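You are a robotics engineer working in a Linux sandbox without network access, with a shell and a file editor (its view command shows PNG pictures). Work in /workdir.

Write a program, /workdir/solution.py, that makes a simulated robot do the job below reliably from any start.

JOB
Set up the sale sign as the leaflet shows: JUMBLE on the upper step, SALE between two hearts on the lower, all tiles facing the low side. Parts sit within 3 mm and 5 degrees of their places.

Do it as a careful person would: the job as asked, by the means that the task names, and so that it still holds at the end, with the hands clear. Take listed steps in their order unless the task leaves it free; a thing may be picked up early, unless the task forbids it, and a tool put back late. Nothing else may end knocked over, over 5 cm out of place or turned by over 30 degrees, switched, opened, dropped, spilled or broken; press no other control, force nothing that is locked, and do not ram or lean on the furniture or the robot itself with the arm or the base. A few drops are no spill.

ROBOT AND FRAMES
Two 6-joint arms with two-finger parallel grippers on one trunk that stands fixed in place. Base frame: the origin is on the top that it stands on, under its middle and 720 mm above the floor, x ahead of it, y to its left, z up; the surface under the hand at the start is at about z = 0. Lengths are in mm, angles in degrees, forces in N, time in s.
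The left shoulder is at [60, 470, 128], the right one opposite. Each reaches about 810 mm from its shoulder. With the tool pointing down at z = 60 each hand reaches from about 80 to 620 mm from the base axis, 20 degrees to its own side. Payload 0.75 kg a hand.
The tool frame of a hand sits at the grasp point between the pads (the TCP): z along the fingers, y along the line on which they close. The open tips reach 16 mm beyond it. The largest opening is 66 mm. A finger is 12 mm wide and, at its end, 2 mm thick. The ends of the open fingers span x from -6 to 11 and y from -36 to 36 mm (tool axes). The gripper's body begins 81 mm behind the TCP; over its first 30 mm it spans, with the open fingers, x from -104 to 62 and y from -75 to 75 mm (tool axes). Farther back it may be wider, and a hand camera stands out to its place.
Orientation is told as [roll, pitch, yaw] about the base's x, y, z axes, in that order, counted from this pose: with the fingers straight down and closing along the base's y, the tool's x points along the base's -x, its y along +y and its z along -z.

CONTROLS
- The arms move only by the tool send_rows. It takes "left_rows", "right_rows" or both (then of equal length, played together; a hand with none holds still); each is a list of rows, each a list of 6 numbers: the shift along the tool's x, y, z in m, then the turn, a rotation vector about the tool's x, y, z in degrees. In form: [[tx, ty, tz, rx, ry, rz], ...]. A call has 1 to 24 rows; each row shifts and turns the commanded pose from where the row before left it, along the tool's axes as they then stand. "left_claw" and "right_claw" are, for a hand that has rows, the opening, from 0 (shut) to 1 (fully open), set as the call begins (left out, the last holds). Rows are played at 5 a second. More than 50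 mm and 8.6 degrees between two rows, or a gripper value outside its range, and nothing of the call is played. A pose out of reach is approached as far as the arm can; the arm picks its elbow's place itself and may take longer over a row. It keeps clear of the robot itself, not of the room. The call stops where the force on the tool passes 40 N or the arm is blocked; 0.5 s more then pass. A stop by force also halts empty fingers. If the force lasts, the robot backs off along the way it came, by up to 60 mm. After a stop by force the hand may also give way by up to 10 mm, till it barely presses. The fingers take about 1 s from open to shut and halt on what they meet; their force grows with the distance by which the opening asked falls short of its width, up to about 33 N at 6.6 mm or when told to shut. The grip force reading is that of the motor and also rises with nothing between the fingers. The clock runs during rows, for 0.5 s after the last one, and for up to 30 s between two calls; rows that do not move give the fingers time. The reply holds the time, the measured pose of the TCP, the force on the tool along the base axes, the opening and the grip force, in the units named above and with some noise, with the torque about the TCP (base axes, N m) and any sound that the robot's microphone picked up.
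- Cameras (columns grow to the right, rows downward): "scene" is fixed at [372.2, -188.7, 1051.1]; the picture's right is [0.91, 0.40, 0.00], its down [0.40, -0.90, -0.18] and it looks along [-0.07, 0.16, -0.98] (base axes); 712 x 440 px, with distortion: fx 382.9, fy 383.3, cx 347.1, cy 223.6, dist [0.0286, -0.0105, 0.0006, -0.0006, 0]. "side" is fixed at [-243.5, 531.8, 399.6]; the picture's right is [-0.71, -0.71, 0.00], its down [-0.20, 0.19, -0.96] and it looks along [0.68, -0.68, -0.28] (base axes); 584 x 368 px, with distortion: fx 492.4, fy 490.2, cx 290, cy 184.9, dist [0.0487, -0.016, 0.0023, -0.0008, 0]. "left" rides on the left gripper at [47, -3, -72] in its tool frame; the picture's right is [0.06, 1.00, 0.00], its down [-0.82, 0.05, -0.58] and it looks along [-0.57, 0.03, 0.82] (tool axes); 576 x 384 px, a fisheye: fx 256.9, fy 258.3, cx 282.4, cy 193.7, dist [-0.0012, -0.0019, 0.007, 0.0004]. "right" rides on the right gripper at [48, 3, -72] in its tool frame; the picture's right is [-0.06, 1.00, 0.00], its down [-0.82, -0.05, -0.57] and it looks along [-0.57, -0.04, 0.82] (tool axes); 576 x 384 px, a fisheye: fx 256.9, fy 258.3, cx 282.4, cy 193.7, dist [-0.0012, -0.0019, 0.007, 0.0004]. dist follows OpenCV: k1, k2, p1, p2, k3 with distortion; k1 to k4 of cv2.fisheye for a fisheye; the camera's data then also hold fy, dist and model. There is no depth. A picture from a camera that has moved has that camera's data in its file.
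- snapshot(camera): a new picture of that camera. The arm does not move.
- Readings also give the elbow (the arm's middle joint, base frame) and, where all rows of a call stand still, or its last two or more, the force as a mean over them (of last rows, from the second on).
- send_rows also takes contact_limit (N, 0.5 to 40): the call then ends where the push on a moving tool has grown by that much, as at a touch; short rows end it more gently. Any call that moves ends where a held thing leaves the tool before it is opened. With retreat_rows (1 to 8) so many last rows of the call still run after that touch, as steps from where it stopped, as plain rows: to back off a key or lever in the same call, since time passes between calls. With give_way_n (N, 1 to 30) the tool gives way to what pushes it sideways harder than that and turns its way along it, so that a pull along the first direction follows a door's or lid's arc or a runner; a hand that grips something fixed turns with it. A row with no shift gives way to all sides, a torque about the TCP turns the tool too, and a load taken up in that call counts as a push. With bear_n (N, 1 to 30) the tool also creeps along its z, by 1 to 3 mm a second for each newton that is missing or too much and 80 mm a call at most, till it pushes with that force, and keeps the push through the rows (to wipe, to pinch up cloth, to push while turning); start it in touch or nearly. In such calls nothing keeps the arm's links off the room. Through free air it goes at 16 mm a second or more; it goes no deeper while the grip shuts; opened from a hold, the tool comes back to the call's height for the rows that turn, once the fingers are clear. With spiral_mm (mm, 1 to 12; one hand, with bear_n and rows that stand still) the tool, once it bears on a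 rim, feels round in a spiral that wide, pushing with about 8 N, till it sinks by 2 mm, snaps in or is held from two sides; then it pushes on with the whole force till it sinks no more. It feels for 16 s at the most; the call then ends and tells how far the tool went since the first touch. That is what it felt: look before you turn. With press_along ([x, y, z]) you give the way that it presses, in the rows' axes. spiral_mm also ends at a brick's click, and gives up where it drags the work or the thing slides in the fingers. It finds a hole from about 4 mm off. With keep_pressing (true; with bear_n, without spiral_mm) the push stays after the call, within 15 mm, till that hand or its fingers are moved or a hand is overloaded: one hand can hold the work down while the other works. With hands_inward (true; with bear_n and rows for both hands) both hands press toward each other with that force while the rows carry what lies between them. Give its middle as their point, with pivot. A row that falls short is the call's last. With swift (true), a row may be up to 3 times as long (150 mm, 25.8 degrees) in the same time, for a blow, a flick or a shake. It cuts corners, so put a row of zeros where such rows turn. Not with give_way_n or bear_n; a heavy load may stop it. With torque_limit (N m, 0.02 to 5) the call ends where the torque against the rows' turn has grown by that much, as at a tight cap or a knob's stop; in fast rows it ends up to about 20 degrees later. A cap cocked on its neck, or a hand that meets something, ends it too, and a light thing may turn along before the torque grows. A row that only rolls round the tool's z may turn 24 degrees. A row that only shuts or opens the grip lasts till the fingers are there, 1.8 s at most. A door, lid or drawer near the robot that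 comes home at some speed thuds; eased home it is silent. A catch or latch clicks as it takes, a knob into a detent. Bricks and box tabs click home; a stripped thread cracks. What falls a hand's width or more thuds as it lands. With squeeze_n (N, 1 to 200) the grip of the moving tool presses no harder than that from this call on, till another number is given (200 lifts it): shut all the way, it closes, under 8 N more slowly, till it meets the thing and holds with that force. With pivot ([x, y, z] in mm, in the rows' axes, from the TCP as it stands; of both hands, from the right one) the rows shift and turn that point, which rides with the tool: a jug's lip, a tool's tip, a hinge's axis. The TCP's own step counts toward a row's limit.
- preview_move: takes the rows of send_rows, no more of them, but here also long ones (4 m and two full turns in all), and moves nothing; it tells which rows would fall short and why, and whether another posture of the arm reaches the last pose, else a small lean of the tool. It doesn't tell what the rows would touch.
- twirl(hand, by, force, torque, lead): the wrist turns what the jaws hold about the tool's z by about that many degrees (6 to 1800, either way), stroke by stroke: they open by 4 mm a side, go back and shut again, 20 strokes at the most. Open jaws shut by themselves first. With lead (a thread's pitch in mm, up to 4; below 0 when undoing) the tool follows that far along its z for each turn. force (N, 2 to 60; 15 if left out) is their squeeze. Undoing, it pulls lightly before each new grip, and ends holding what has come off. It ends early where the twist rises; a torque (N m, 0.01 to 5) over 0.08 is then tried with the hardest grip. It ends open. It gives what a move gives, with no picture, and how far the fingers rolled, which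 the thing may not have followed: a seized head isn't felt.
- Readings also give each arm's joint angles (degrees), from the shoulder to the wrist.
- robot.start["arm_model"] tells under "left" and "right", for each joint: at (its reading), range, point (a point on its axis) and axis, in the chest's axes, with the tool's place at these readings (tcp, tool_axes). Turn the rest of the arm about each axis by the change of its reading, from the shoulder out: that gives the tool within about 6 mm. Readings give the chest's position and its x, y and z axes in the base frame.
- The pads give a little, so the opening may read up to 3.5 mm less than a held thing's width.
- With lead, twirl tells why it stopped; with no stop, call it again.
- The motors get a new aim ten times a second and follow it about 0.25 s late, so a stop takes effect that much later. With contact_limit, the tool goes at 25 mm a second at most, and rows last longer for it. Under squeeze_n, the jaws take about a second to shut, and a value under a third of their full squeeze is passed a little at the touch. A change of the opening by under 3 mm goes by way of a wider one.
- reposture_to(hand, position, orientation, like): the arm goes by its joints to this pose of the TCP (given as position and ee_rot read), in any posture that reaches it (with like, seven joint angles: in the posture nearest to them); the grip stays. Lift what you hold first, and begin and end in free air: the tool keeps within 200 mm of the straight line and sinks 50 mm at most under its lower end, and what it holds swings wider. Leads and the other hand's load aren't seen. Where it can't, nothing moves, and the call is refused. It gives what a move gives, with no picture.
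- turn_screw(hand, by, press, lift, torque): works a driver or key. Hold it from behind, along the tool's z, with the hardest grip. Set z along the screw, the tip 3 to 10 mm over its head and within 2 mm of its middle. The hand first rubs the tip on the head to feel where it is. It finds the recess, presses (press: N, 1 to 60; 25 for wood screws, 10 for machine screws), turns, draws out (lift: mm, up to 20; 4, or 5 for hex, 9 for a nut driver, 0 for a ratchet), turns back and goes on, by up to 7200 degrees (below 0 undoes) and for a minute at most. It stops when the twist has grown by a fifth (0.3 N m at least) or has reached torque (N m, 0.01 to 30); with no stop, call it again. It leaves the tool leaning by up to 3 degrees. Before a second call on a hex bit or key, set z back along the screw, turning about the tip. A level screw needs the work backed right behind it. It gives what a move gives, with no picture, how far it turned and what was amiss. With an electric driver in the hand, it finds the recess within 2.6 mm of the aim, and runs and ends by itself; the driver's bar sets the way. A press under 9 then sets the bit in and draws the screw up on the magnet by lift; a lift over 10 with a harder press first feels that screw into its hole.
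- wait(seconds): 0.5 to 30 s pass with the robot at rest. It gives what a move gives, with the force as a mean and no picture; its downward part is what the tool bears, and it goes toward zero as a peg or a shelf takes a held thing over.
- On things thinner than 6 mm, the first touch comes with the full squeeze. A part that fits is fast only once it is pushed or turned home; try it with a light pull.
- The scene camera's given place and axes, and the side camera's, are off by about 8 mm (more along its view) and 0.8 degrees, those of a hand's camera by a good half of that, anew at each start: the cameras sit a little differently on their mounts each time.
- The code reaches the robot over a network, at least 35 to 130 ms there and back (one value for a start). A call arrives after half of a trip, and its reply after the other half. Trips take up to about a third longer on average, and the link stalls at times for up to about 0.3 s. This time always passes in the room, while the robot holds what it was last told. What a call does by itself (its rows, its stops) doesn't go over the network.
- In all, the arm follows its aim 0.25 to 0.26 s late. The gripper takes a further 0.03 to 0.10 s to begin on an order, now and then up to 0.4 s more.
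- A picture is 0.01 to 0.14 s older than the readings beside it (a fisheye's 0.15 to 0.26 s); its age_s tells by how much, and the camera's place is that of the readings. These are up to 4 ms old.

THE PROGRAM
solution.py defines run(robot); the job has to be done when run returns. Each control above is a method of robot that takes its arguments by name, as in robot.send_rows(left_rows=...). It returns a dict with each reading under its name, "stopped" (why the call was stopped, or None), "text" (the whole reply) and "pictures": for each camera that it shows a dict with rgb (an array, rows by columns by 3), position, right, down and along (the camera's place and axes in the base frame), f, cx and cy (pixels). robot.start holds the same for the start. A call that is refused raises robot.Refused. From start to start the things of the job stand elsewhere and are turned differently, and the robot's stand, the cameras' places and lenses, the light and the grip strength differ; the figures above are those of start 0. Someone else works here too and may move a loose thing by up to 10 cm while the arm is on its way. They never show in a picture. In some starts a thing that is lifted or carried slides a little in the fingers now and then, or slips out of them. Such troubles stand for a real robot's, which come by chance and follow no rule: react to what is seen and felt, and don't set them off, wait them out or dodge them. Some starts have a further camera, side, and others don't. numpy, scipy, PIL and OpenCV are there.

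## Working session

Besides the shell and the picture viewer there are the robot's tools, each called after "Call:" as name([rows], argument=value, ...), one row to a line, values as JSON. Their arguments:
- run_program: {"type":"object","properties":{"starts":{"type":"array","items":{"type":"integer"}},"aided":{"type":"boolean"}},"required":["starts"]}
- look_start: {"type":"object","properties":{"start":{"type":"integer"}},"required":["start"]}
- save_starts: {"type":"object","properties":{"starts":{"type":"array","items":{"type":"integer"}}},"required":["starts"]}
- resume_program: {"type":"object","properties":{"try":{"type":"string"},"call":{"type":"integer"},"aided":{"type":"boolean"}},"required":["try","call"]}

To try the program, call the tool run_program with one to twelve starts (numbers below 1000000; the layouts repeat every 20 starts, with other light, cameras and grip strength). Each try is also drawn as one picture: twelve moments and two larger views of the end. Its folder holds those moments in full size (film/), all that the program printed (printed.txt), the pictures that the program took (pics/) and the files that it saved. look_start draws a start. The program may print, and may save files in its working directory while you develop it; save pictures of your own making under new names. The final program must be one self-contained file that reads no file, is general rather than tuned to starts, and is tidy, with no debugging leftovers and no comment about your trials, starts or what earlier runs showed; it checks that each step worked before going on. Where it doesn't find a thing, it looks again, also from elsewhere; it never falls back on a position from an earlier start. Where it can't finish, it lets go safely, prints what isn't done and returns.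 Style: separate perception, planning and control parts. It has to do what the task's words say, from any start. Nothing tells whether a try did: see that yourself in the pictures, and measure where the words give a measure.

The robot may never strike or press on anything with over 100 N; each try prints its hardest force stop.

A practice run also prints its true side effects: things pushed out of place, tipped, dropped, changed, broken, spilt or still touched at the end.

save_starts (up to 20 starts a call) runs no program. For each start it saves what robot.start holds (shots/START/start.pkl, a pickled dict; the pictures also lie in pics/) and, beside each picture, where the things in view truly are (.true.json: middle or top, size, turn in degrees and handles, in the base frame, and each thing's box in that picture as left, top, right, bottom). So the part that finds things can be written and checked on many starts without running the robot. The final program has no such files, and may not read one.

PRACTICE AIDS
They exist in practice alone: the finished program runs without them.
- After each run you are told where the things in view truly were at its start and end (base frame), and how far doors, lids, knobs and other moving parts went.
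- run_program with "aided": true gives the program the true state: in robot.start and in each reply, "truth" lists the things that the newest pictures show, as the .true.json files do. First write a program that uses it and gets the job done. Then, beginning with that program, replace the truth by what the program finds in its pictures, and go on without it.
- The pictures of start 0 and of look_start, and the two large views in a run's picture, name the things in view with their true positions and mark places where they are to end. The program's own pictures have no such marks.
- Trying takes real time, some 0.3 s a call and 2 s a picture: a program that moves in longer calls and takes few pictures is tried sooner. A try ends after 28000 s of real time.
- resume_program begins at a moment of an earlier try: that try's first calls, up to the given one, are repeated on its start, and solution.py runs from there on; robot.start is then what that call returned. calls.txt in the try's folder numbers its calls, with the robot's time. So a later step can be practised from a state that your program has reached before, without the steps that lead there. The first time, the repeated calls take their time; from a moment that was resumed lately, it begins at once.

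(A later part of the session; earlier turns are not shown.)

```bash
cd /workdir && cat src/37_tiles.py src/39_scene.py
```

```text
# ======================================================================================
# Perception: the tiles
# ======================================================================================

# How a tile can rest: on its foot, on its narrow side, on its back.
UPRIGHT, ON_SIDE, FLAT = np.eye(3), turn(0, 90), turn(1, 90)

# Colours as a share of the board's: the range on faces that look up, then on those that look sideways.
PAINTS = {
    "red": (((0.95, 0.33, 0.36), (1.05, 0.75, 0.85)), ((0.55, 0.14, 0.13), (0.55, 0.27, 0.27))),
    "orange": (((1.1, 0.6, 0.3), (1.15, 0.85, 0.7)), ((0.8, 0.41, 0.17), (0.8, 0.46, 0.25))),
    "yellow": (((1.12, 0.97, 0.35), (1.15, 1.05, 0.72)), ((0.75, 0.58, 0.18), (0.75, 0.63, 0.3))),
    "green": (((0.35, 0.75, 0.55), (0.7, 0.9, 0.85)), ((0.16, 0.35, 0.19), (0.26, 0.38, 0.28))),
    "blue": (((0.25, 0.48, 0.96), (0.7, 0.8, 1.1)), ((0.16, 0.3, 0.63), (0.36, 0.42, 0.6))),
    "purple": (((0.57, 0.43, 1.03), (0.85, 0.8, 1.12)), ((0.36, 0.24, 0.55), (0.42, 0.33, 0.5))),
    "teal": (((0.2, 0.8, 0.93), (0.6, 0.87, 1.0)), ((0.13, 0.42, 0.44), (0.29, 0.42, 0.4))),
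    "pink": (((1.16, 0.78, 1.0), (1.16, 0.92, 1.1)), ((0.66, 0.36, 0.4), (0.66, 0.42, 0.5))),
    "white": (((1.05, 1.05, 1.05), (1.35, 1.42, 1.6)), ((0.6, 0.58, 0.57), (0.95, 0.97, 1.03))),
    "grey": (((0.65, 0.7, 0.81), (0.8, 0.85, 0.97)), ((0.42, 0.42, 0.45), (0.56, 0.59, 0.66))),
    "brown": (((0.55, 0.38, 0.3), (0.85, 0.8, 0.88)), ((0.33, 0.21, 0.15), (0.4, 0.3, 0.26))),
    "board": (((0.65, 0.62, 0.58), (1.08, 1.08, 1.08)), ((0.55, 0.52, 0.47), (1.05, 1.05, 1.05))),
    "wood": (((0.75, 0.55, 0.35), (1.1, 0.92, 0.7)), ((0.4, 0.27, 0.15), (0.85, 0.68, 0.45))),
}
BACKGROUNDS = ("board", "wood")



@dataclass
class Sighting:
    """A tile as one picture shows it; its pose may be off by half a turn about any of its axes."""
    pose: np.ndarray
    quality: float
    precision: float
    colour_costs: dict
    face: float     # > 0: the face is on the pose's -x side; < 0: on its +x side
    top: float      # > 0: the glyph's head points along the pose's z

    @property
    def colour(self):
        return min(self.colour_costs, key=self.colour_costs.get)


def rest_height(rotation):
    return float(np.abs(rotation[2, :3]) @ TILE_HALF)


def resting(pose):
    """The way in which a tile at that pose rests."""
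    return (FLAT, ON_SIDE, UPRIGHT)[np.abs(pose[2, :3]).argmax()]


def tile_edges():
    """The edges of a tile, and for each point the outward normals of the two faces that meet there."""
    lines, faces = [], []
    for axis, one, other in itertools.product(range(3), (-1, 1), (-1, 1)):
        normals = np.eye(3)[[(axis + 1) % 3, (axis + 2) % 3]] * [[one], [other]]
        middle, run = normals.sum(0) * TILE_HALF, np.eye(3)[axis] * TILE_HALF
        count = int(4 + TILE_HALF[axis] / 3)
        lines.append((middle - run, middle + run, -normals.sum(0), False, count))
        faces += [normals] * count
    return Edges.along(lines), np.array(faces)


TILE_EDGES, TILE_EDGE_FACES = tile_edges()


def tile_edges_in_view(picture, pose, boxes):
    """The outline of a tile at that pose (camera axes), and the creases between faces that both show well."""
    sight = inverse(pose)[:3, 3] - TILE_EDGES.points
    facing = (TILE_EDGE_FACES * unit(sight)[:, None]).sum(-1)
    breadth = facing * 2 * (np.abs(TILE_EDGE_FACES[:, ::-1]) @ TILE_HALF)
    breadth *= picture.focal[0] / np.linalg.norm(sight, axis=1, keepdims=True)
    chosen = (facing.prod(1) < 0) | (breadth.min(1) > 3)
    return TILE_EDGES.only(chosen & picture.shows(place(picture.pose @ pose, TILE_EDGES.points), boxes, 1.0))


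def fit_tile(picture, pose, spread, boxes, slack=2.5, axes=np.eye(3)):
    """Fits a tile near that pose (world); spread is its uncertainty along and about the axes, slack in mm."""
    back = inverse(picture.pose)
    reach = float(np.clip(slack * picture.focal[0] / distance(pose, picture.pose), 2.5, 14))
    fit = fit_edges(picture, back @ pose, lambda guess: tile_edges_in_view(picture, guess, boxes),
                    back @ frame(pose[:3, 3], axes), np.diag(np.square(spread)), (reach, max(reach / 2, 2.5), 2, 2))
    fit.pose = picture.pose @ fit.pose
    return fit


def face_points(axis, side, along_one, along_other):
    """A grid on a tile's face; the two ranges are shares of the half sizes along the following axes."""
    grid = np.stack(np.meshgrid(side, np.linspace(*along_one), np.linspace(*along_other)), -1).reshape(-1, 3)
    return np.roll(grid, axis, axis=1) * TILE_HALF


def tint(rgb):
    rgb = np.asarray(rgb) + 0.04
    return np.array([(rgb[0] - rgb[1]) / rgb.max(), ((rgb[0] + rgb[1]) / 2 - rgb[2]) / rgb.max(), 0.3 * np.log(rgb.max())])


def colour_costs(picture, pose, white, boxes):
    """How ill each paint suits the faces in view."""
    eye = place(inverse(pose), picture.eye[None])[0]
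    costs, total = dict.fromkeys(PAINTS, 0.0), 1e-6
    for axis in range(3):
        facing = (abs(eye[axis]) - TILE_HALF[axis]) / np.linalg.norm(eye)
        points = face_points(axis, np.sign(eye[axis]), (-0.7, 0.7, 6), (-0.7, 0.7, 8))
        if axis == 0:
            points = np.vstack([face_points(0, np.sign(eye[0]), (-0.82, 0.82, 2), (-0.7, 0.7, 8)),
                                face_points(0, np.sign(eye[0]), (-0.7, 0.7, 10), (-0.65, 0.65, 2))])
        points = place(pose, points)
        points = points[picture.shows(points, boxes, 1.0)]
        if facing < 0.12 or len(points) < 12:
            continue
        seen = tint(np.median(sample(picture.rgb, picture.pixels(points)), 0) / white)
        looks_up = abs(pose[2, axis]) > 0.7
        for name, ranges in PAINTS.items():
            start, end = (tint(rgb) for rgb in ranges[0 if looks_up else 1])
            along = np.clip((seen - start) @ (end - start) / ((end - start) @ (end - start)), 0, 1)
            gap = (seen - start - along * (end - start)) * [1, 1, 1 if looks_up else 0.5]
            costs[name] += min(facing, 0.5) * np.log1p(gap @ gap / 0.06 ** 2)
        total += min(facing, 0.5)
    return {name: cost / total for name, cost in costs.items()} if total > 0.1 else None


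def read_glyph(picture, pose, boxes):
    """Evidence for which broad side is the face and, if the face is in view, for which end is the top."""
    eye = place(inverse(pose), picture.eye[None])[0]
    side, reach = np.sign(eye[0]), np.linalg.norm(eye)
    breadth = (abs(eye[0]) - TILE_HALF[0]) / reach * picture.focal[0] / reach * 50
    if breadth < 9:
        return 0.0, 0.0

    def ink(low, high):
        points = place(pose, face_points(0, side, (-0.62, 0.62, 14), (low, high, 10)))
        seen = picture.shows(points, boxes, 1.5)
        if seen.mean() < 0.7:
            return np.nan
        rgb = sample(picture.rgb, picture.pixels(points[seen]))
        plane = np.c_[points[seen] - points.mean(0), np.ones(seen.sum())]
        unevenness = rgb - plane @ np.linalg.lstsq(plane, rgb, rcond=1e-6)[0]
        return np.sqrt((unevenness ** 2).sum(1).mean()) / (np.linalg.norm(rgb.mean(0)) + 25)

    middle, head, foot = ink(-0.35, 0.35), ink(0.42, 0.8), ink(-0.8, -0.42)
    if np.isnan(middle):
        return 0.0, 0.0
    weight = min(breadth / 20, 2.0)
    written = float(np.clip(np.log(middle / 0.075) / 0.6, -1, 1))
    top = float(np.nan_to_num(np.clip(np.log(head / foot), -1, 1))) if written > 0.5 else 0.0
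    return -side * written * weight, top * weight


def board_white(picture, board, boxes):
    """The board's colour in this picture."""
    grid = np.stack(np.meshgrid(np.linspace(-1, 1, 30), np.linspace(-1, 1, 60), 1), -1).reshape(-1, 3)
    points = place(board, grid * [*(BOARD_HALF - 10), BOARD_TOP])
    points = points[picture.shows(points, boxes, 4) & (np.linalg.norm(points - picture.eye, axis=1) < 450)]
    return np.median(sample(picture.rgb, picture.pixels(points)), 0) if len(points) > 30 else np.full(3, 190.0)


def tile_proposals(picture, centre, radius, rest, allowed, floor=BOARD_TOP, scale=1.5):
    """Poses at which the outline of a resting tile's upper face shows, the clearest first."""
    half = np.abs(rest) @ TILE_HALF
    size = int((radius + 40) / scale)
    steps = np.arange(-size, size + 1) * scale
    cells = np.stack(np.meshgrid(steps + centre[0], steps + centre[1], floor + 2 * half[2]), -1)[:, :, 0]
    pixels = picture.pixels(cells.reshape(-1, 3)).reshape(len(steps), len(steps), 2)
    view = blurred(sample(blurred(picture.rgb, 0.6), pixels), 0.7)
    clear = cv2.erode(sample(picture.clear, pixels), np.ones((3, 3)))
    across, along = int(round(half[0] / scale)), int(round(half[1] / scale))
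    best, best_yaw = np.zeros(clear.shape, np.float32), np.zeros(clear.shape)
    for yaw in np.arange(0, 180, 7.5):
        warp = cv2.getRotationMatrix2D((size, size), yaw, 1)
        turned, usable = (cv2.warpAffine(image, warp, clear.shape) for image in (view, clear))
        response = 0
        for axis, offset, kernel in ((1, across, (1, 2 * along - 3)), (0, along, (2 * across - 3, 1))):
            rise = cv2.blur(cv2.Sobel(turned, -1, axis, 1 - axis, ksize=1) * usable[..., None], kernel)
            rise = cv2.sqrt(cv2.transform(rise * rise, np.ones((1, 3), np.float32)))
            rise = rise / (rise + 14)
            response = response + (np.roll(rise, offset, axis) + np.roll(rise, -offset, axis)) / 4
        response = cv2.warpAffine(response, warp, clear.shape, flags=cv2.WARP_INVERSE_MAP | cv2.INTER_LINEAR)
        best_yaw[response > best] = yaw
        best = np.maximum(best, response)
    peaks = (best >= cv2.dilate(best, np.ones((7, 7)))) & (best > 0.25) & (clear > 0.5)
    peaks &= np.linalg.norm(cells[..., :2] - centre[:2], axis=-1) < radius
    order = np.argsort(-best[peaks])
    middles, yaws = cells[peaks][order], best_yaw[peaks][order]
    return [frame(middle - [0, 0, half[2]], turn(2, yaw) @ rest)
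            for middle, yaw, good in zip(middles, yaws, allowed(middles)) if good]


def sight_tile(picture, pose, white, boxes, spread=(8, 8, 1.2, 0.3, 0.3, 12)):
    """Fits a tile near the pose and reads its colour and glyph; None if there is no tile."""
    fit = fit_tile(picture, pose, spread, boxes)
    whole = len(tile_edges_in_view(picture, inverse(picture.pose) @ fit.pose, ()).points)
    if fit.tried < 30 or fit.tried < 0.6 * whole or fit.share < 0.55:
        return None
    costs = colour_costs(picture, fit.pose, white, boxes)
    if costs is None:
        return None
    paints = {name: cost for name, cost in costs.items() if name not in BACKGROUNDS}
    misfit = min(paints.values())
    if misfit > 1.8 or misfit > min(costs[name] for name in BACKGROUNDS) + (0.6 if fit.share > 0.8 else 0.1):
        return None
    precision = 1 / np.trace(fit.covariance[:2, :2])
    return Sighting(fit.pose, fit.share * min(1.0, fit.tried / 50), precision, paints, *read_glyph(picture, fit.pose, boxes))


def find_tiles(picture, centre, radius, board, fixed, rests=(UPRIGHT,), floor=BOARD_TOP):
    """The tiles that rest within the radius of a point; `fixed` are the boxes of the stand and its tiles."""
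    white = board_white(picture, board, fixed)

    def allowed(points):
        on_board = (np.abs(place(inverse(board), points)[:, :2]) < BOARD_HALF + 5).all(1)
        free = np.all([box.clearance(points * [1, 1, 0] + [0, 0, 20]) > 6 for box in fixed], 0)
        return (on_board == (floor == BOARD_TOP)) & free & picture.shows(points, fixed)

    def behind(pose, others):
        return any(Box(other.pose, TILE_HALF).hides(picture.eye, raised(pose, rest_height(pose) - 3)[None, :3, 3], 1)[0]
                   or distance(pose, other.pose) < 17 for other in others)

    candidates = []
    for rest in rests:
        sure = []
        for pose in tile_proposals(picture, centre, radius, rest, allowed, floor)[:int(12 + radius / 5)]:
            if not behind(pose, sure):
                sighting = sight_tile(picture, pose, white, [*fixed, *(Box(other.pose, TILE_HALF) for other in sure)])
                if sighting:
                    candidates.append(sighting)
                    if sighting.quality > 0.85:
                        sure.append(sighting)
    found = []
    for sighting in sorted(candidates, key=lambda candidate: -candidate.quality):
        if not behind(sighting.pose, found):
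            found.append(sighting)
    for sighting in found:
        others = [Box(other.pose, TILE_HALF) for other in found if other is not sighting]
        sighting.face, sighting.top = read_glyph(picture, sighting.pose, [*fixed, *others])
    return found


# ======================================================================================
# Perception: what is where
# ======================================================================================

# The half turns that leave a tile's shape as it is, and how they change the signs of face and top.
HALF_TURNS = [(np.eye(4), 1, 1), (frame(rotation=turn(2, 180)), -1, 1),
              (frame(rotation=turn(0, 180)), 1, -1), (frame(rotation=turn(1, 180)), -1, -1)]


@dataclass(eq=False)
class Tile:
    """All that is known of one tile. `face` and `top` tell how sure the pose's x and z senses are."""
    pose: np.ndarray
    precision: float = 0.0
    colour_costs: dict = field(default_factory=dict)
    face: float = 0.0
    top: float = 0.0
    trust: float = 0.0
    pocket: Pocket = None

    @property
    def colour(self):
        return min(self.colour_costs, key=self.colour_costs.get)

    @property
    def box(self):
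        return Box(self.pose, TILE_HALF)

    @property
    def upright(self):
        return self.pose[2, 2] > 0.9

    def take_in(self, sighting):
        half_turn, face_sign, top_sign = min(HALF_TURNS, key=lambda entry: angle_between(self.pose, sighting.pose @ entry[0]))
        change = untwist(inverse(self.pose) @ sighting.pose @ half_turn)
        earlier = 0.25 * self.precision
        self.pose = self.pose @ twist(change * sighting.precision / (sighting.precision + earlier))
        self.precision = sighting.precision + earlier
        self.trust = min(self.trust + sighting.quality - 0.6, 1.0)
        for name, cost in sighting.colour_costs.items():
            self.colour_costs[name] = self.colour_costs.get(name, 0) + cost * sighting.quality
        self.face += face_sign * sighting.face
        self.top += top_sign * sighting.top
        for half_turn, face_sign, top_sign in HALF_TURNS:
            if self.face * face_sign >= 0 and self.top * top_sign >= 0:
                self.pose, self.face, self.top = self.pose @ half_turn, abs(self.face), abs(self.top)
                break

    def matches(self, sighting):
        turned = min(angle_between(self.pose, sighting.pose @ half_turn) for half_turn, _, _ in HALF_TURNS)
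        return distance(self.pose, sighting.pose) < 12 and turned < 15


def levelled(pose, eye):
    """The stand's pose, turned about the eye till it is level, and set on the table."""
    axis = np.cross(pose[:3, 2], [0, 0, 1])
    swing = twist([0, 0, 0, *(unit(axis) * np.degrees(np.arcsin(np.linalg.norm(axis))))])
    pose = frame(eye) @ swing @ frame(-eye) @ pose
    return frame((*pose[:2, 3], 0), turn(2, heading(pose[:, 0])))


def laid_level(pose, floor=BOARD_TOP):
    """The pose that a tile takes when it is let go near this one."""
    axis = np.abs(pose[2, :3]).argmax()
    across = np.cross(pose[:3, axis] * np.sign(pose[2, axis]), [0, 0, 1])
    rotation = twist([0, 0, 0, *(unit(across) * np.degrees(np.arcsin(np.linalg.norm(across))))])[:3, :3] @ pose[:3, :3]
    return frame((*pose[:2, 3], floor + TILE_HALF[axis]), rotation)


def is_stand(fit):
    return fit.matched > 50 and fit.share > 0.68


class Scene:
    """The stand, the board and the tiles, in the frame that both arms are calibrated to."""

    def __init__(self):
        self.stand = None
        self.board = None
        self.tiles = []
        self.last_seen = {}     # by colour, where a tile that is gone was last

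    def tile_in(self, pocket):
        return next((tile for tile in self.tiles if tile.pocket == pocket), None)

    def loose_tiles(self):
        return [tile for tile in self.tiles if tile.pocket is None]

    def fixed_boxes(self):
        return [*stand_boxes(self.stand), *(tile.box for tile in self.tiles if tile.pocket)]

    def tile_boxes(self, without=None):
        return [tile.box for tile in self.tiles if tile is not without]

    def candidates(self, colour):
        """The loose tiles of that colour, the surest first."""
        tiles = [tile for tile in self.loose_tiles() if tile.colour == colour]
        return sorted(tiles, key=lambda tile: (-min(tile.trust, 0.45), np.linalg.norm(tile.pose[:2, 3] - self.stand[:2, 3])))

    def doubt(self, tile, amount):
        tile.trust -= amount
        if tile.trust < 0 and tile in self.tiles:
            self.tiles.remove(tile)
            self.last_seen[tile.colour] = tile.pose[:3, 3]

    def fit_stand(self, picture, stand, prior, held=(), without=None):
        open_pockets = [pocket for pocket in POCKETS if not self.tile_in(pocket)]
        return see_stand(picture, stand, prior, open_pockets, [*self.tile_boxes(without), *held])

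    def discover_stand(self, picture, rough, prior):
        """The stand's pose from a rough one that may be off by half a turn; or None."""
        guesses = [rough, rough @ frame(rotation=turn(2, 180))]
        fit = max((self.fit_stand(picture, guess, prior) for guess in guesses), key=lambda fit: fit.matched)
        return levelled(picture.pose @ fit.pose, picture.eye) if is_stand(fit) else None

    def note_stand(self, picture, fit):
        """Follows a small slide of the stand, as far as the fit can tell it."""
        seen = inverse(picture.pose) @ self.stand
        slides = untwist(seen @ twist(0.01 * np.eye(6)[[0, 1, 5]]) @ inverse(seen)) * 100
        weight = inverse(fit.covariance + np.diag(Calibration.MODEL_NOISE ** 2))
        x, y, angle = np.linalg.solve(slides @ weight @ slides.T + np.diag([0.1, 0.1, 1.0]),
                                      slides @ weight @ untwist(fit.pose @ inverse(seen)))
        self.move_stand(self.stand @ frame((x, y, 0), turn(2, angle)))

    def move_stand(self, stand):
        for tile in self.tiles:
            if tile.pocket:
                tile.pose = stand @ inverse(self.stand) @ tile.pose
        self.stand = stand

    def note_tiles(self, picture, centre, radius, rests=(UPRIGHT,), floor=BOARD_TOP):
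        """Brings the tiles within the radius up to date; returns those that were seen."""
        fixed = self.fixed_boxes()
        sightings = find_tiles(picture, centre, radius, self.board, fixed, rests, floor)
        seen = []
        for sighting in sightings:
            tile = next((tile for tile in self.loose_tiles() if tile not in seen and tile.matches(sighting)), None)
            if tile is None:
                if sighting.quality < 0.7:
                    continue
                tile = Tile(sighting.pose)
                self.tiles.append(tile)
            tile.take_in(sighting)
            seen.append(tile)
        for tile in self.loose_tiles():
            if tile not in seen and np.linalg.norm(tile.pose[:2, 3] - centre[:2]) < radius:
                self.look_for(tile, picture, seen)
        return seen

    def look_for(self, tile, picture, seen):
        """A tile that should show but wasn't among those seen: fits it where it was, else doubts it."""
        boxes = [*self.fixed_boxes(), *(other.box for other in seen)]
        crowded_out = any(other.box.clearance(place(tile.pose, TILE_POINTS)).min() < -3 and other.trust > tile.trust - 0.7
                          for other in seen)
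        upper_face = place(tile.pose, TILE_POINTS)
        upper_face = upper_face[upper_face[:, 2] > upper_face[:, 2].max() - 3]
        if not crowded_out:
            if not picture.shows(upper_face, boxes, 2).all() or distance(tile.pose, picture.pose) > 340:
                return
            sighting = sight_tile(picture, tile.pose, board_white(picture, self.board, boxes), boxes)
            if sighting and sighting.quality > 0.62 and tile.matches(sighting):
                tile.take_in(sighting)
                seen.append(tile)
                return
        self.doubt(tile, 2 if crowded_out else 0.35)

    def sits_well(self, tile, picture):
        """Whether the picture shows the tile at the floor of its pocket."""
        seat = self.stand @ tile.pocket.seat
        boxes = [*self.tile_boxes(tile), *(Box(box.pose, box.half - 1.5) for box in stand_boxes(self.stand))]
        fit = fit_tile(picture, seat, (1.5, 1.5, 5, 3, 3, 2), boxes)
        self.last_fit = (fit, untwist(inverse(seat) @ fit.pose))
        return fit.share > 0.55 and distance(fit.pose, seat) < 4 and angle_between(fit.pose, seat) < 5


def see_held_tile(picture, mount, tile_in_tool):
    """Fits the tile in the fingers, where it may have slid or turned; the fit's pose is in the camera's axes."""
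    into_camera = inverse(mount)
    spread = np.diag([4, 0.6, 4, 0.6, 5, 0.6])

    def edges_at(pose):
        sight = unit(inverse(pose)[:3, 3] - TILE_EDGES.points)
        return TILE_EDGES.only((TILE_EDGE_FACES * sight[:, None]).sum(-1).max(1) > 0.06)

    def fit_from(x, z, angle):
        guess = into_camera @ twist([x, 0, z, 0, angle, 0]) @ tile_in_tool
        return fit_edges(picture, guess, edges_at, into_camera, spread ** 2, (10, 6, 4, 2.5, 2))

    fit = fit_from(0, 0, 0)
    if fit.share < 0.8:
        others = [fit_from(*start) for start in itertools.product((-4, 0, 4), (0, 6, 12), (-16, -8, 0, 8, 16))]
        fit = max([fit, *others], key=lambda other: other.matched - 0.4 * other.tried + 3 * (other is fit))
    return fit
```

```bash
cd /workdir && cat src/50_plan.py src/60_control.py
```

```text
# ======================================================================================
# Planning
# ======================================================================================

JOINT_LOWS = np.array([-160, -90, 36, -100, 12, -169])
JOINT_HIGHS = np.array([160, 66, 150, 100, 121, 169])
TRUNK = Box(frame((40, 0, 300)), np.array([55.0, 55.0, 300.0]))
HOVER = 42.0        # how far over a grasp or a set-down the hand pauses to look
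SEAT_OPENING = 28.0     # to let go of a tile between the rows
PLAY = 11.0         # room between each open finger and the tile


def tool_pose(position, yaw, tilt=0.0):
    """Fingers down; a positive tilt lowers the camera's side of the hand."""
    return frame(position, turn(2, yaw) @ TOOL_DOWN @ turn(1, -np.asarray(tilt, float)))


@dataclass(frozen=True, eq=False)
class Grip:
    """How a tile is held: the tool's pose in the tile's frame, and the width between the fingers."""
    pose: np.ndarray
    width: float

    @property
    def opening(self):
        return min(self.width + 2 * PLAY, FULL_OPENING)

    def slid_to(self, pose):
        """The grip after the fingers have shut from that pose in the tile's frame and squared the tile."""
        change = untwist(inverse(self.pose) @ pose)
        return Grip(self.pose @ twist(change * [1, 0, 1, 0, 1, 0]), self.width)

    @classmethod
    def of(cls, axis, sense, angle):
        """Closing along the tile's x (0) or y (1) axis, turned about it by the angle from over the top."""
        closing = sense * np.eye(3)[axis]
        approach = twist([0, 0, 0, *(closing * -angle)])[:3, :3] @ [0, 0, -1]
        rotation = np.array([np.cross(closing, approach), closing, approach]).T
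        point = np.clip(-approach * [16, 16, 40], [-11, -9, -18], [11, 9, 18]) - 2 * rotation[:, 0]
        return cls(frame(point, rotation), 2 * TILE_HALF[axis])


# For a pocket the camera is on the reader's right, where the pockets are still open.
SEATING_GRIPS = [Grip.of(0, -1, angle) for angle in (0, 5, 10, 15, 20, -5, -10, -15, -20)]
ALL_GRIPS = [Grip.of(axis, sense, angle) for axis in (0, 1) for sense in (-1, 1) for angle in np.arange(-180, 180, 7.5)]


# A tile goes into its pocket leaning, one corner first, and is righted while that corner is drawn into
# the pocket's corner. Each row: the tile's corner from the pocket's (x, y, z) and the share of the lean.
ENTRY_LEAN = (14.0, 8.0)
ENTRY_LOOK = [(4, 3.5, 24, 1.2)]
ENTRY_APPROACH = [(4, 3.5, 18, 1.15), (4, 3.5, 12, 1.1), (4, 3.5, 6, 1.05)]
ENTRY_CATCH = [(4, 3.5, 2, 1.02), (4, 3.5, -1.5, 0.99), (3.5, 3, -4, 0.95), (1.5, 1, -4.5, 0.88),
               (-0.5, -1, -5, 0.8), (-1.8, -2.5, -6, 0.72), (-1.8, -2.5, -8, 0.6), (-1.5, -2, -10, 0.45)]
ENTRY_HOME = [(-0.5, -0.8, -12, 0.25), (0.4, 0.3, -14, 0.08), (0.75, 0.7, -15.5, 0)]
LEADING_CORNER = frame(-TILE_HALF)


def pocket_corner(stand, pocket):
    return stand @ frame(pocket.mouth - [TILE_HALF[0] + 0.75, POCKET_HALF_WIDTH, 0])


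def entry_tools(stand, pocket, grip, rows):
    """The tool poses for rows of the entry."""
    rows = np.array(rows, float)
    leaning = frame(rows[:, :3], turn(1, -ENTRY_LEAN[0] * rows[:, 3]) @ turn(0, ENTRY_LEAN[1] * rows[:, 3]))
    return pocket_corner(stand, pocket) @ leaning @ inverse(LEADING_CORNER) @ grip.pose


@dataclass
class Move:
    """One pick and place: to the pocket, or to a free spot from which the tile can be taken better."""
    hand: str
    grip: Grip
    goal: np.ndarray
    to_pocket: bool


class Planner:
    def __init__(self, scene, calibrations):
        self.scene, self.calibrations = scene, calibrations

    def obstacles(self, without=None):
        board = self.scene.board
        leaflet = board @ frame((BOARD_HALF[0] + 8, 0, 0), turn(1, 33)) @ frame((20, 0, 165))
        return [*stand_boxes(self.scene.stand), *self.scene.tile_boxes(without), TRUNK,
                Box(leaflet, np.array([20.0, BOARD_HALF[1], 165.0]))]

    def joints(self, hand, tools):
        """Joint angles for the tool pose(s); NaN where the arm would be near a limit."""
        joints = self.calibrations[hand].joints(tools)
        within = ((joints > JOINT_LOWS) & (joints < JOINT_HIGHS)).all(-1, keepdims=True)
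        return np.where(within, joints, np.nan)

    def strain(self, hand, tools):
        """How awkward the pose(s) are for the arm; infinite when out of reach."""
        joints = self.joints(hand, tools)
        lean = np.degrees(np.arccos(np.clip(-tools[..., 2, 2], -1, 1)))
        cost = (np.maximum(58 - joints[..., 2], 0) / 12) ** 2 + (lean / 20) ** 2 + (joints[..., 5] / 200) ** 4
        return np.where(np.isnan(cost) | (lean > 61), np.inf, cost)

    @staticmethod
    def clearance(tools, points, boxes, enough=25.0):
        """The least distance between the boxes and the points, carried to the tool pose(s)."""
        points = place(tools, points).reshape(-1, 3)
        least = enough
        for box in boxes:
            reach = np.abs(box.pose[:3, :3]) @ box.half + enough
            near = points[(np.abs(points - box.pose[:3, 3]) < reach).all(1)]
            if len(near):
                least = min(least, box.clearance(near).min())
        return least

    def room_to_grip(self, tool, opening, boxes, rise=HOVER):
        """The open hand's clearance on its way down to a pose; the fingertips may come close to the board."""
        points = hand_points(opening)
        over_board = place(tool, points)[:, 2] - BOARD_TOP + np.where(points[:, 2] > -20, 9, 0)
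        tools = np.array([raised(tool, height) for height in np.linspace(0, rise, 4)])
        return min(self.clearance(tools, points, boxes), over_board.min())

    def grip_cost(self, hand, tile_pose, grip, boxes, rise=HOVER, opening=None):
        tool = tile_pose @ grip.pose
        cost = self.strain(hand, np.array([tool, raised(tool, rise)])).max()
        if np.isfinite(cost):
            room = self.room_to_grip(tool, opening or grip.opening, boxes, rise)
            cost += np.inf if room < 2 else (max(12 - room, 0) / 4) ** 2
        return cost

    def seating_cost(self, hand, pocket, grip, boxes):
        """The right hand is preferred: the entry leans toward its shoulder."""
        stand = self.scene.stand
        cost = self.grip_cost(hand, stand @ pocket.seat, grip, boxes, opening=SEAT_OPENING)
        if np.isfinite(cost):
            leaning = entry_tools(stand, pocket, grip, [ENTRY_LOOK[0], ENTRY_CATCH[2]])
            if np.isinf(self.strain(hand, leaning)).any() or self.clearance(leaning, hand_points(grip.width), boxes) < 4:
                return np.inf
        return cost + (6 if hand == "left" else 0)

    def seating_costs(self, tile, pocket):
        boxes = self.obstacles(tile)
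        costs = {(hand, grip): self.seating_cost(hand, pocket, grip, boxes)
                 for hand in self.calibrations for grip in SEATING_GRIPS}
        return {way: cost for way, cost in costs.items() if np.isfinite(cost)}

    def best_seating(self, tile_pose, seating_costs, boxes):
        """The cheapest way to take a tile from that pose straight to its pocket: cost, hand, grip."""
        best = (np.inf, None, None)
        for (hand, grip), cost in sorted(seating_costs.items(), key=lambda item: item[1]):
            if cost < best[0]:
                cost += self.grip_cost(hand, tile_pose, grip, boxes)
                best = min(best, (cost, hand, grip), key=lambda way: way[0])
        return best

    def free_spots(self, boxes):
        """Points on the board with room round them."""
        grid = np.stack(np.meshgrid(np.arange(-140, 141, 20), np.arange(-330, 331, 30), BOARD_TOP + 20), -1)
        spots = place(self.scene.board, grid.reshape(-1, 3))
        return spots[np.all([box.clearance(spots) > 56 for box in boxes], 0), :2]

    def next_move(self, tile, pocket):
        """The next pick and place that brings the tile toward its pocket; None if there is none."""
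        boxes = self.obstacles(tile)
        seating_costs = self.seating_costs(tile, pocket)
        cost, hand, grip = self.best_seating(tile.pose, seating_costs, boxes)
        if cost < 12 and (hand == "right" or not any(way[0] == "right" for way in seating_costs)):
            return Move(hand, grip, self.scene.stand @ pocket.seat, True)
        return self.regrasp_move(tile, seating_costs, boxes)

    def regrasp_move(self, tile, seating_costs, boxes):
        """Sets the tile upright where it can be seated from; one that is on its head goes on its side first."""
        picks = [(self.grip_cost(hand, tile.pose, grip, boxes) + grip.width / 16, hand, grip)
                 for hand in self.calibrations for grip in ALL_GRIPS]
        picks = [pick for pick in picks if np.isfinite(pick[0])]
        spots, yaws = self.free_spots(boxes), np.arange(-180, 180, 30) + heading(self.scene.stand[:, 0])
        on_its_head = tile.pose[2, 2] < -0.7
        goals = np.array([frame((*spot, BOARD_TOP + rest_height(rest)), turn(2, yaw) @ rest) for spot in spots
                          for yaw in yaws for rest in ((ON_SIDE, ON_SIDE.T) if on_its_head else (UPRIGHT,))])
        if not picks or not len(goals):
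            return None
        onward = np.linalg.norm(goals[:, :2, 3] - tile.pose[:2, 3], axis=1) / 300
        if not on_its_head:
            onward += np.min([cost + self.strain(hand, raised(goals @ grip.pose, HOVER))
                              for (hand, grip), cost in seating_costs.items()] or [np.inf * onward], 0)
        totals = np.array([cost + onward + self.strain(hand, raised(goals @ grip.pose, HOVER)) for cost, hand, grip in picks])
        best = (np.inf, None)
        for index in np.argsort(totals, axis=None)[:400]:
            (cost, hand, grip), goal = picks[index // len(goals)], goals[index % len(goals)]
            if totals.flat[index] >= best[0]:
                break
            cost += self.grip_cost(hand, goal, grip, boxes) + np.linalg.norm(goal[:2, 3] - tile.pose[:2, 3]) / 300
            if cost < best[0] and not on_its_head:
                cost += self.best_seating(goal, seating_costs, boxes)[0]
            if cost < best[0]:
                best = (cost, Move(hand, grip, goal, False))
        return best[1]

    def line(self, hand, start, end, step=12.0):
        """Joint angles along the straight way between two tool poses; None if the arm can't follow it."""
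        change = untwist(inverse(start) @ end)
        count = int(max(np.linalg.norm(change[:3]) / step, np.linalg.norm(change[3:]) / 4)) + 1
        path = self.calibrations[hand].joints(start @ twist(np.linspace(0, 1, count + 1)[1:, None] * change))
        return None if np.isnan(path).any() else path

    def lifted(self, hand, tool, height):
        """Joint angles with the tool at that height at least, drawn toward the shoulder as far as need be."""
        inward = unit((self.calibrations[hand].foot[:3, 3] - tool[:3, 3]) * [1, 1, 0])
        shifts = np.arange(0, 121, 10)[:, None] * inward + [0, 0, max(height - tool[2, 3], 0)]
        joints = self.calibrations[hand].joints(frame(shifts) @ tool)
        good = joints[:, 2] > JOINT_LOWS[2] - 4
        return joints[good.argmax()] if good.any() else None

    def within_reach(self, hand, tool):
        joints = self.lifted(hand, tool, 0)
        return tool if joints is None else self.calibrations[hand].tool(joints)

    def route(self, hand, start, goal, points, boxes):
        """Joint paths (up, across, down) from joint angles to a tool pose: the lowest that keeps clear."""
        calibration = self.calibrations[hand]
        end, begin = calibration.joints(goal), calibration.tool(start)
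        if np.isnan(end).any():
            return None
        floor = Box(frame((0, 0, BOARD_TOP - 500)), np.array([2000.0, 2000.0, 500.0]))
        boxes, best = [*boxes, floor], (-np.inf, None)
        for height in (0, 125, 150, 175, 200, 225, 260):
            up, down = self.lifted(hand, begin, height), self.lifted(hand, goal, height)
            if up is None or down is None:
                break
            legs = [self.line(hand, begin, calibration.tool(up)), between(up, down),
                    self.line(hand, calibration.tool(down), goal)]
            if any(leg is None for leg in legs):
                continue
            rooms = [self.clearance(calibration.tool(leg), points, boxes) for leg in legs]
            room = min(rooms[0] + 14, rooms[1], rooms[2] + 8)
            if room > best[0]:
                best = (room, [leg for leg, first in zip(legs, (start, up, down)) if np.abs(leg[-1] - first).max() > 0.05])
            if room >= 18:
                break
        return best[1] if best[0] > 4 else None

    def viewpoint(self, hands, joints, point, bearings, slant, reach, without=None):
        """Hand and tool pose from which the camera sees the point.

        It looks along one of the bearings, by the slant from straight down and from that far.
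        """
        boxes, options = self.obstacles(without), []
        for hand, bearing, off_axis in itertools.product(hands, bearings, (12, 22, 32, 42, 52)):
            sight = turn(2, bearing) @ turn(1, -slant) @ [0, 0, -1]
            eye = point - sight * reach
            tool = tool_pose((0, 0, 0), bearing, slant - off_axis)
            tool[:3, 3] = eye - tool[:3, :3] @ self.calibrations[hand].mount[:3, 3]
            cost = self.strain(hand, tool) + np.abs(self.joints(hand, tool) - joints[hand]).max() / 90
            cost += (max(off_axis - 22, 0) / 25) ** 2 + 4 * any(box.hides(eye, point[None], 8)[0] for box in boxes)
            if np.isfinite(cost):
                options.append((cost, hand, tool))
        for _, hand, tool in sorted(options, key=lambda option: option[0]):
            if self.clearance(tool, hand_points(FULL_OPENING), self.obstacles()) > 18:
                return hand, tool
        return None


def between(start, end, step=2.5):
    """Joint angles on the straight way in joint space, without the start."""
    count = int(np.abs((end - start) * [1, 1, 1, 0.5, 0.5, 0.25]).max() / step) + 1
    return start + np.linspace(0, 1, count + 1)[1:, None] * (end - start)

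# ======================================================================================
# Control
# ======================================================================================

class Mishap(Exception):
    """A step did not go as planned."""


class Arm:
    """One arm, moved by joint angles. Its joints trail their aim by friction, which is made up for."""

    STILL = [0.0] * 6

    def __init__(self, robot, hand):
        self.robot, self.hand = robot, hand
        self.kinematics = Kinematics(robot.start, hand)
        self.read(robot.start)
        self.aim = self.joints
        self.tile, self.grip = None, None
        # Reading less aim, of a joint that rises and of one that falls.
        self.lags = np.array([[-0.15, -0.45, -0.6, -0.15, -0.1, -0.3], [0.12, 1.4, 0.3, 0.15, 0.4, 0.25]])
        given_mount = inverse(tool_reading(robot.start, hand)) @ Picture(robot.start["pictures"][hand]).pose
        self.calibration = Calibration(self.kinematics, given_mount)

    def read(self, reply):
        self.joints = self.kinematics.joints(tool_reading(reply, self.hand))
        self.opening = reply[f"{self.hand}_width"]

    @property
    def tool(self):
        return self.calibration.tool(self.joints)

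    def picture(self, data=None):
        picture = Picture(data or self.robot.snapshot(camera=self.hand)["pictures"][self.hand])
        picture.joints = self.kinematics.joints(picture.pose @ inverse(self.calibration.given_mount))
        picture.pose = self.calibration.camera(picture.joints)
        picture.mask_fingers(self.calibration.mount, self.opening)
        return picture

    def send(self, rows, opening=None, **options):
        """Plays the rows; returns why they were stopped, or None."""
        if opening is not None:
            options[f"{self.hand}_claw"] = float(np.clip(opening / FULL_OPENING, 0, 1))
        for first in range(0, len(rows), 24):
            reply = self.robot.send_rows(**{f"{self.hand}_rows": rows[first:first + 24]}, **options)
            self.read(reply)
            if reply["stopped"]:
                self.aim = self.joints
                return reply["stopped"]
        return None

    def rows_through(self, aims):
        rows = []
        for start, end in zip([self.aim, *aims], aims):
            for count in itertools.count(1):
                poses = self.kinematics.tool(np.linspace(start, end, count + 1))
                steps = untwist(inverse(poses[:-1]) @ poses[1:])
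                if np.linalg.norm(steps[:, :3], axis=1).max() < 45 and np.linalg.norm(steps[:, 3:], axis=1).max() < 8.4:
                    break
            rows += (steps * [0.001, 0.001, 0.001, 1, 1, 1]).tolist()
        return rows

    def follow(self, path, opening=None, touching=False, pause=0):
        """Moves through the joint angles. A joint that has nowhere to go keeps its aim."""
        aims, aim, at, run = [], self.aim, self.joints, np.zeros(6)
        for joints in path:
            step = np.where(np.abs(joints - at) > 0.08, joints - at, 0)
            at, run = at + step, np.where(run * step < 0, step, run + step)
            aim = np.where(step != 0, joints - np.where(step > 0, *self.lags), aim)
            aims.append(aim)
        rows = self.rows_through(aims) + [self.STILL] * pause
        self.aim = aim
        stopped = self.send(rows, opening)
        if stopped:
            raise Mishap(f"the {self.hand} arm was stopped: {stopped}")
        if not touching:
            news = np.clip(self.joints - aim - self.lags, -1, 1)
            self.lags += 0.5 * news * np.array([run > 0.6, run < -0.6])

    def settle(self, tool, tolerance=2.0, tries=2):
        """Closes in on a nearby tool pose, moving only the joints that are well off."""
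        goal = self.calibration.joints(tool)
        for _ in range(tries):
            if distance(self.tool, tool) < tolerance and angle_between(self.tool, tool) < tolerance:
                break
            off = np.abs(goal - self.joints) > np.array([0.15, 0.15, 0.2, 0.3, 0.3, 0.6])
            self.follow([np.where(off, goal, self.joints)])

    def set_opening(self, opening):
        self.send([self.STILL], opening)
```

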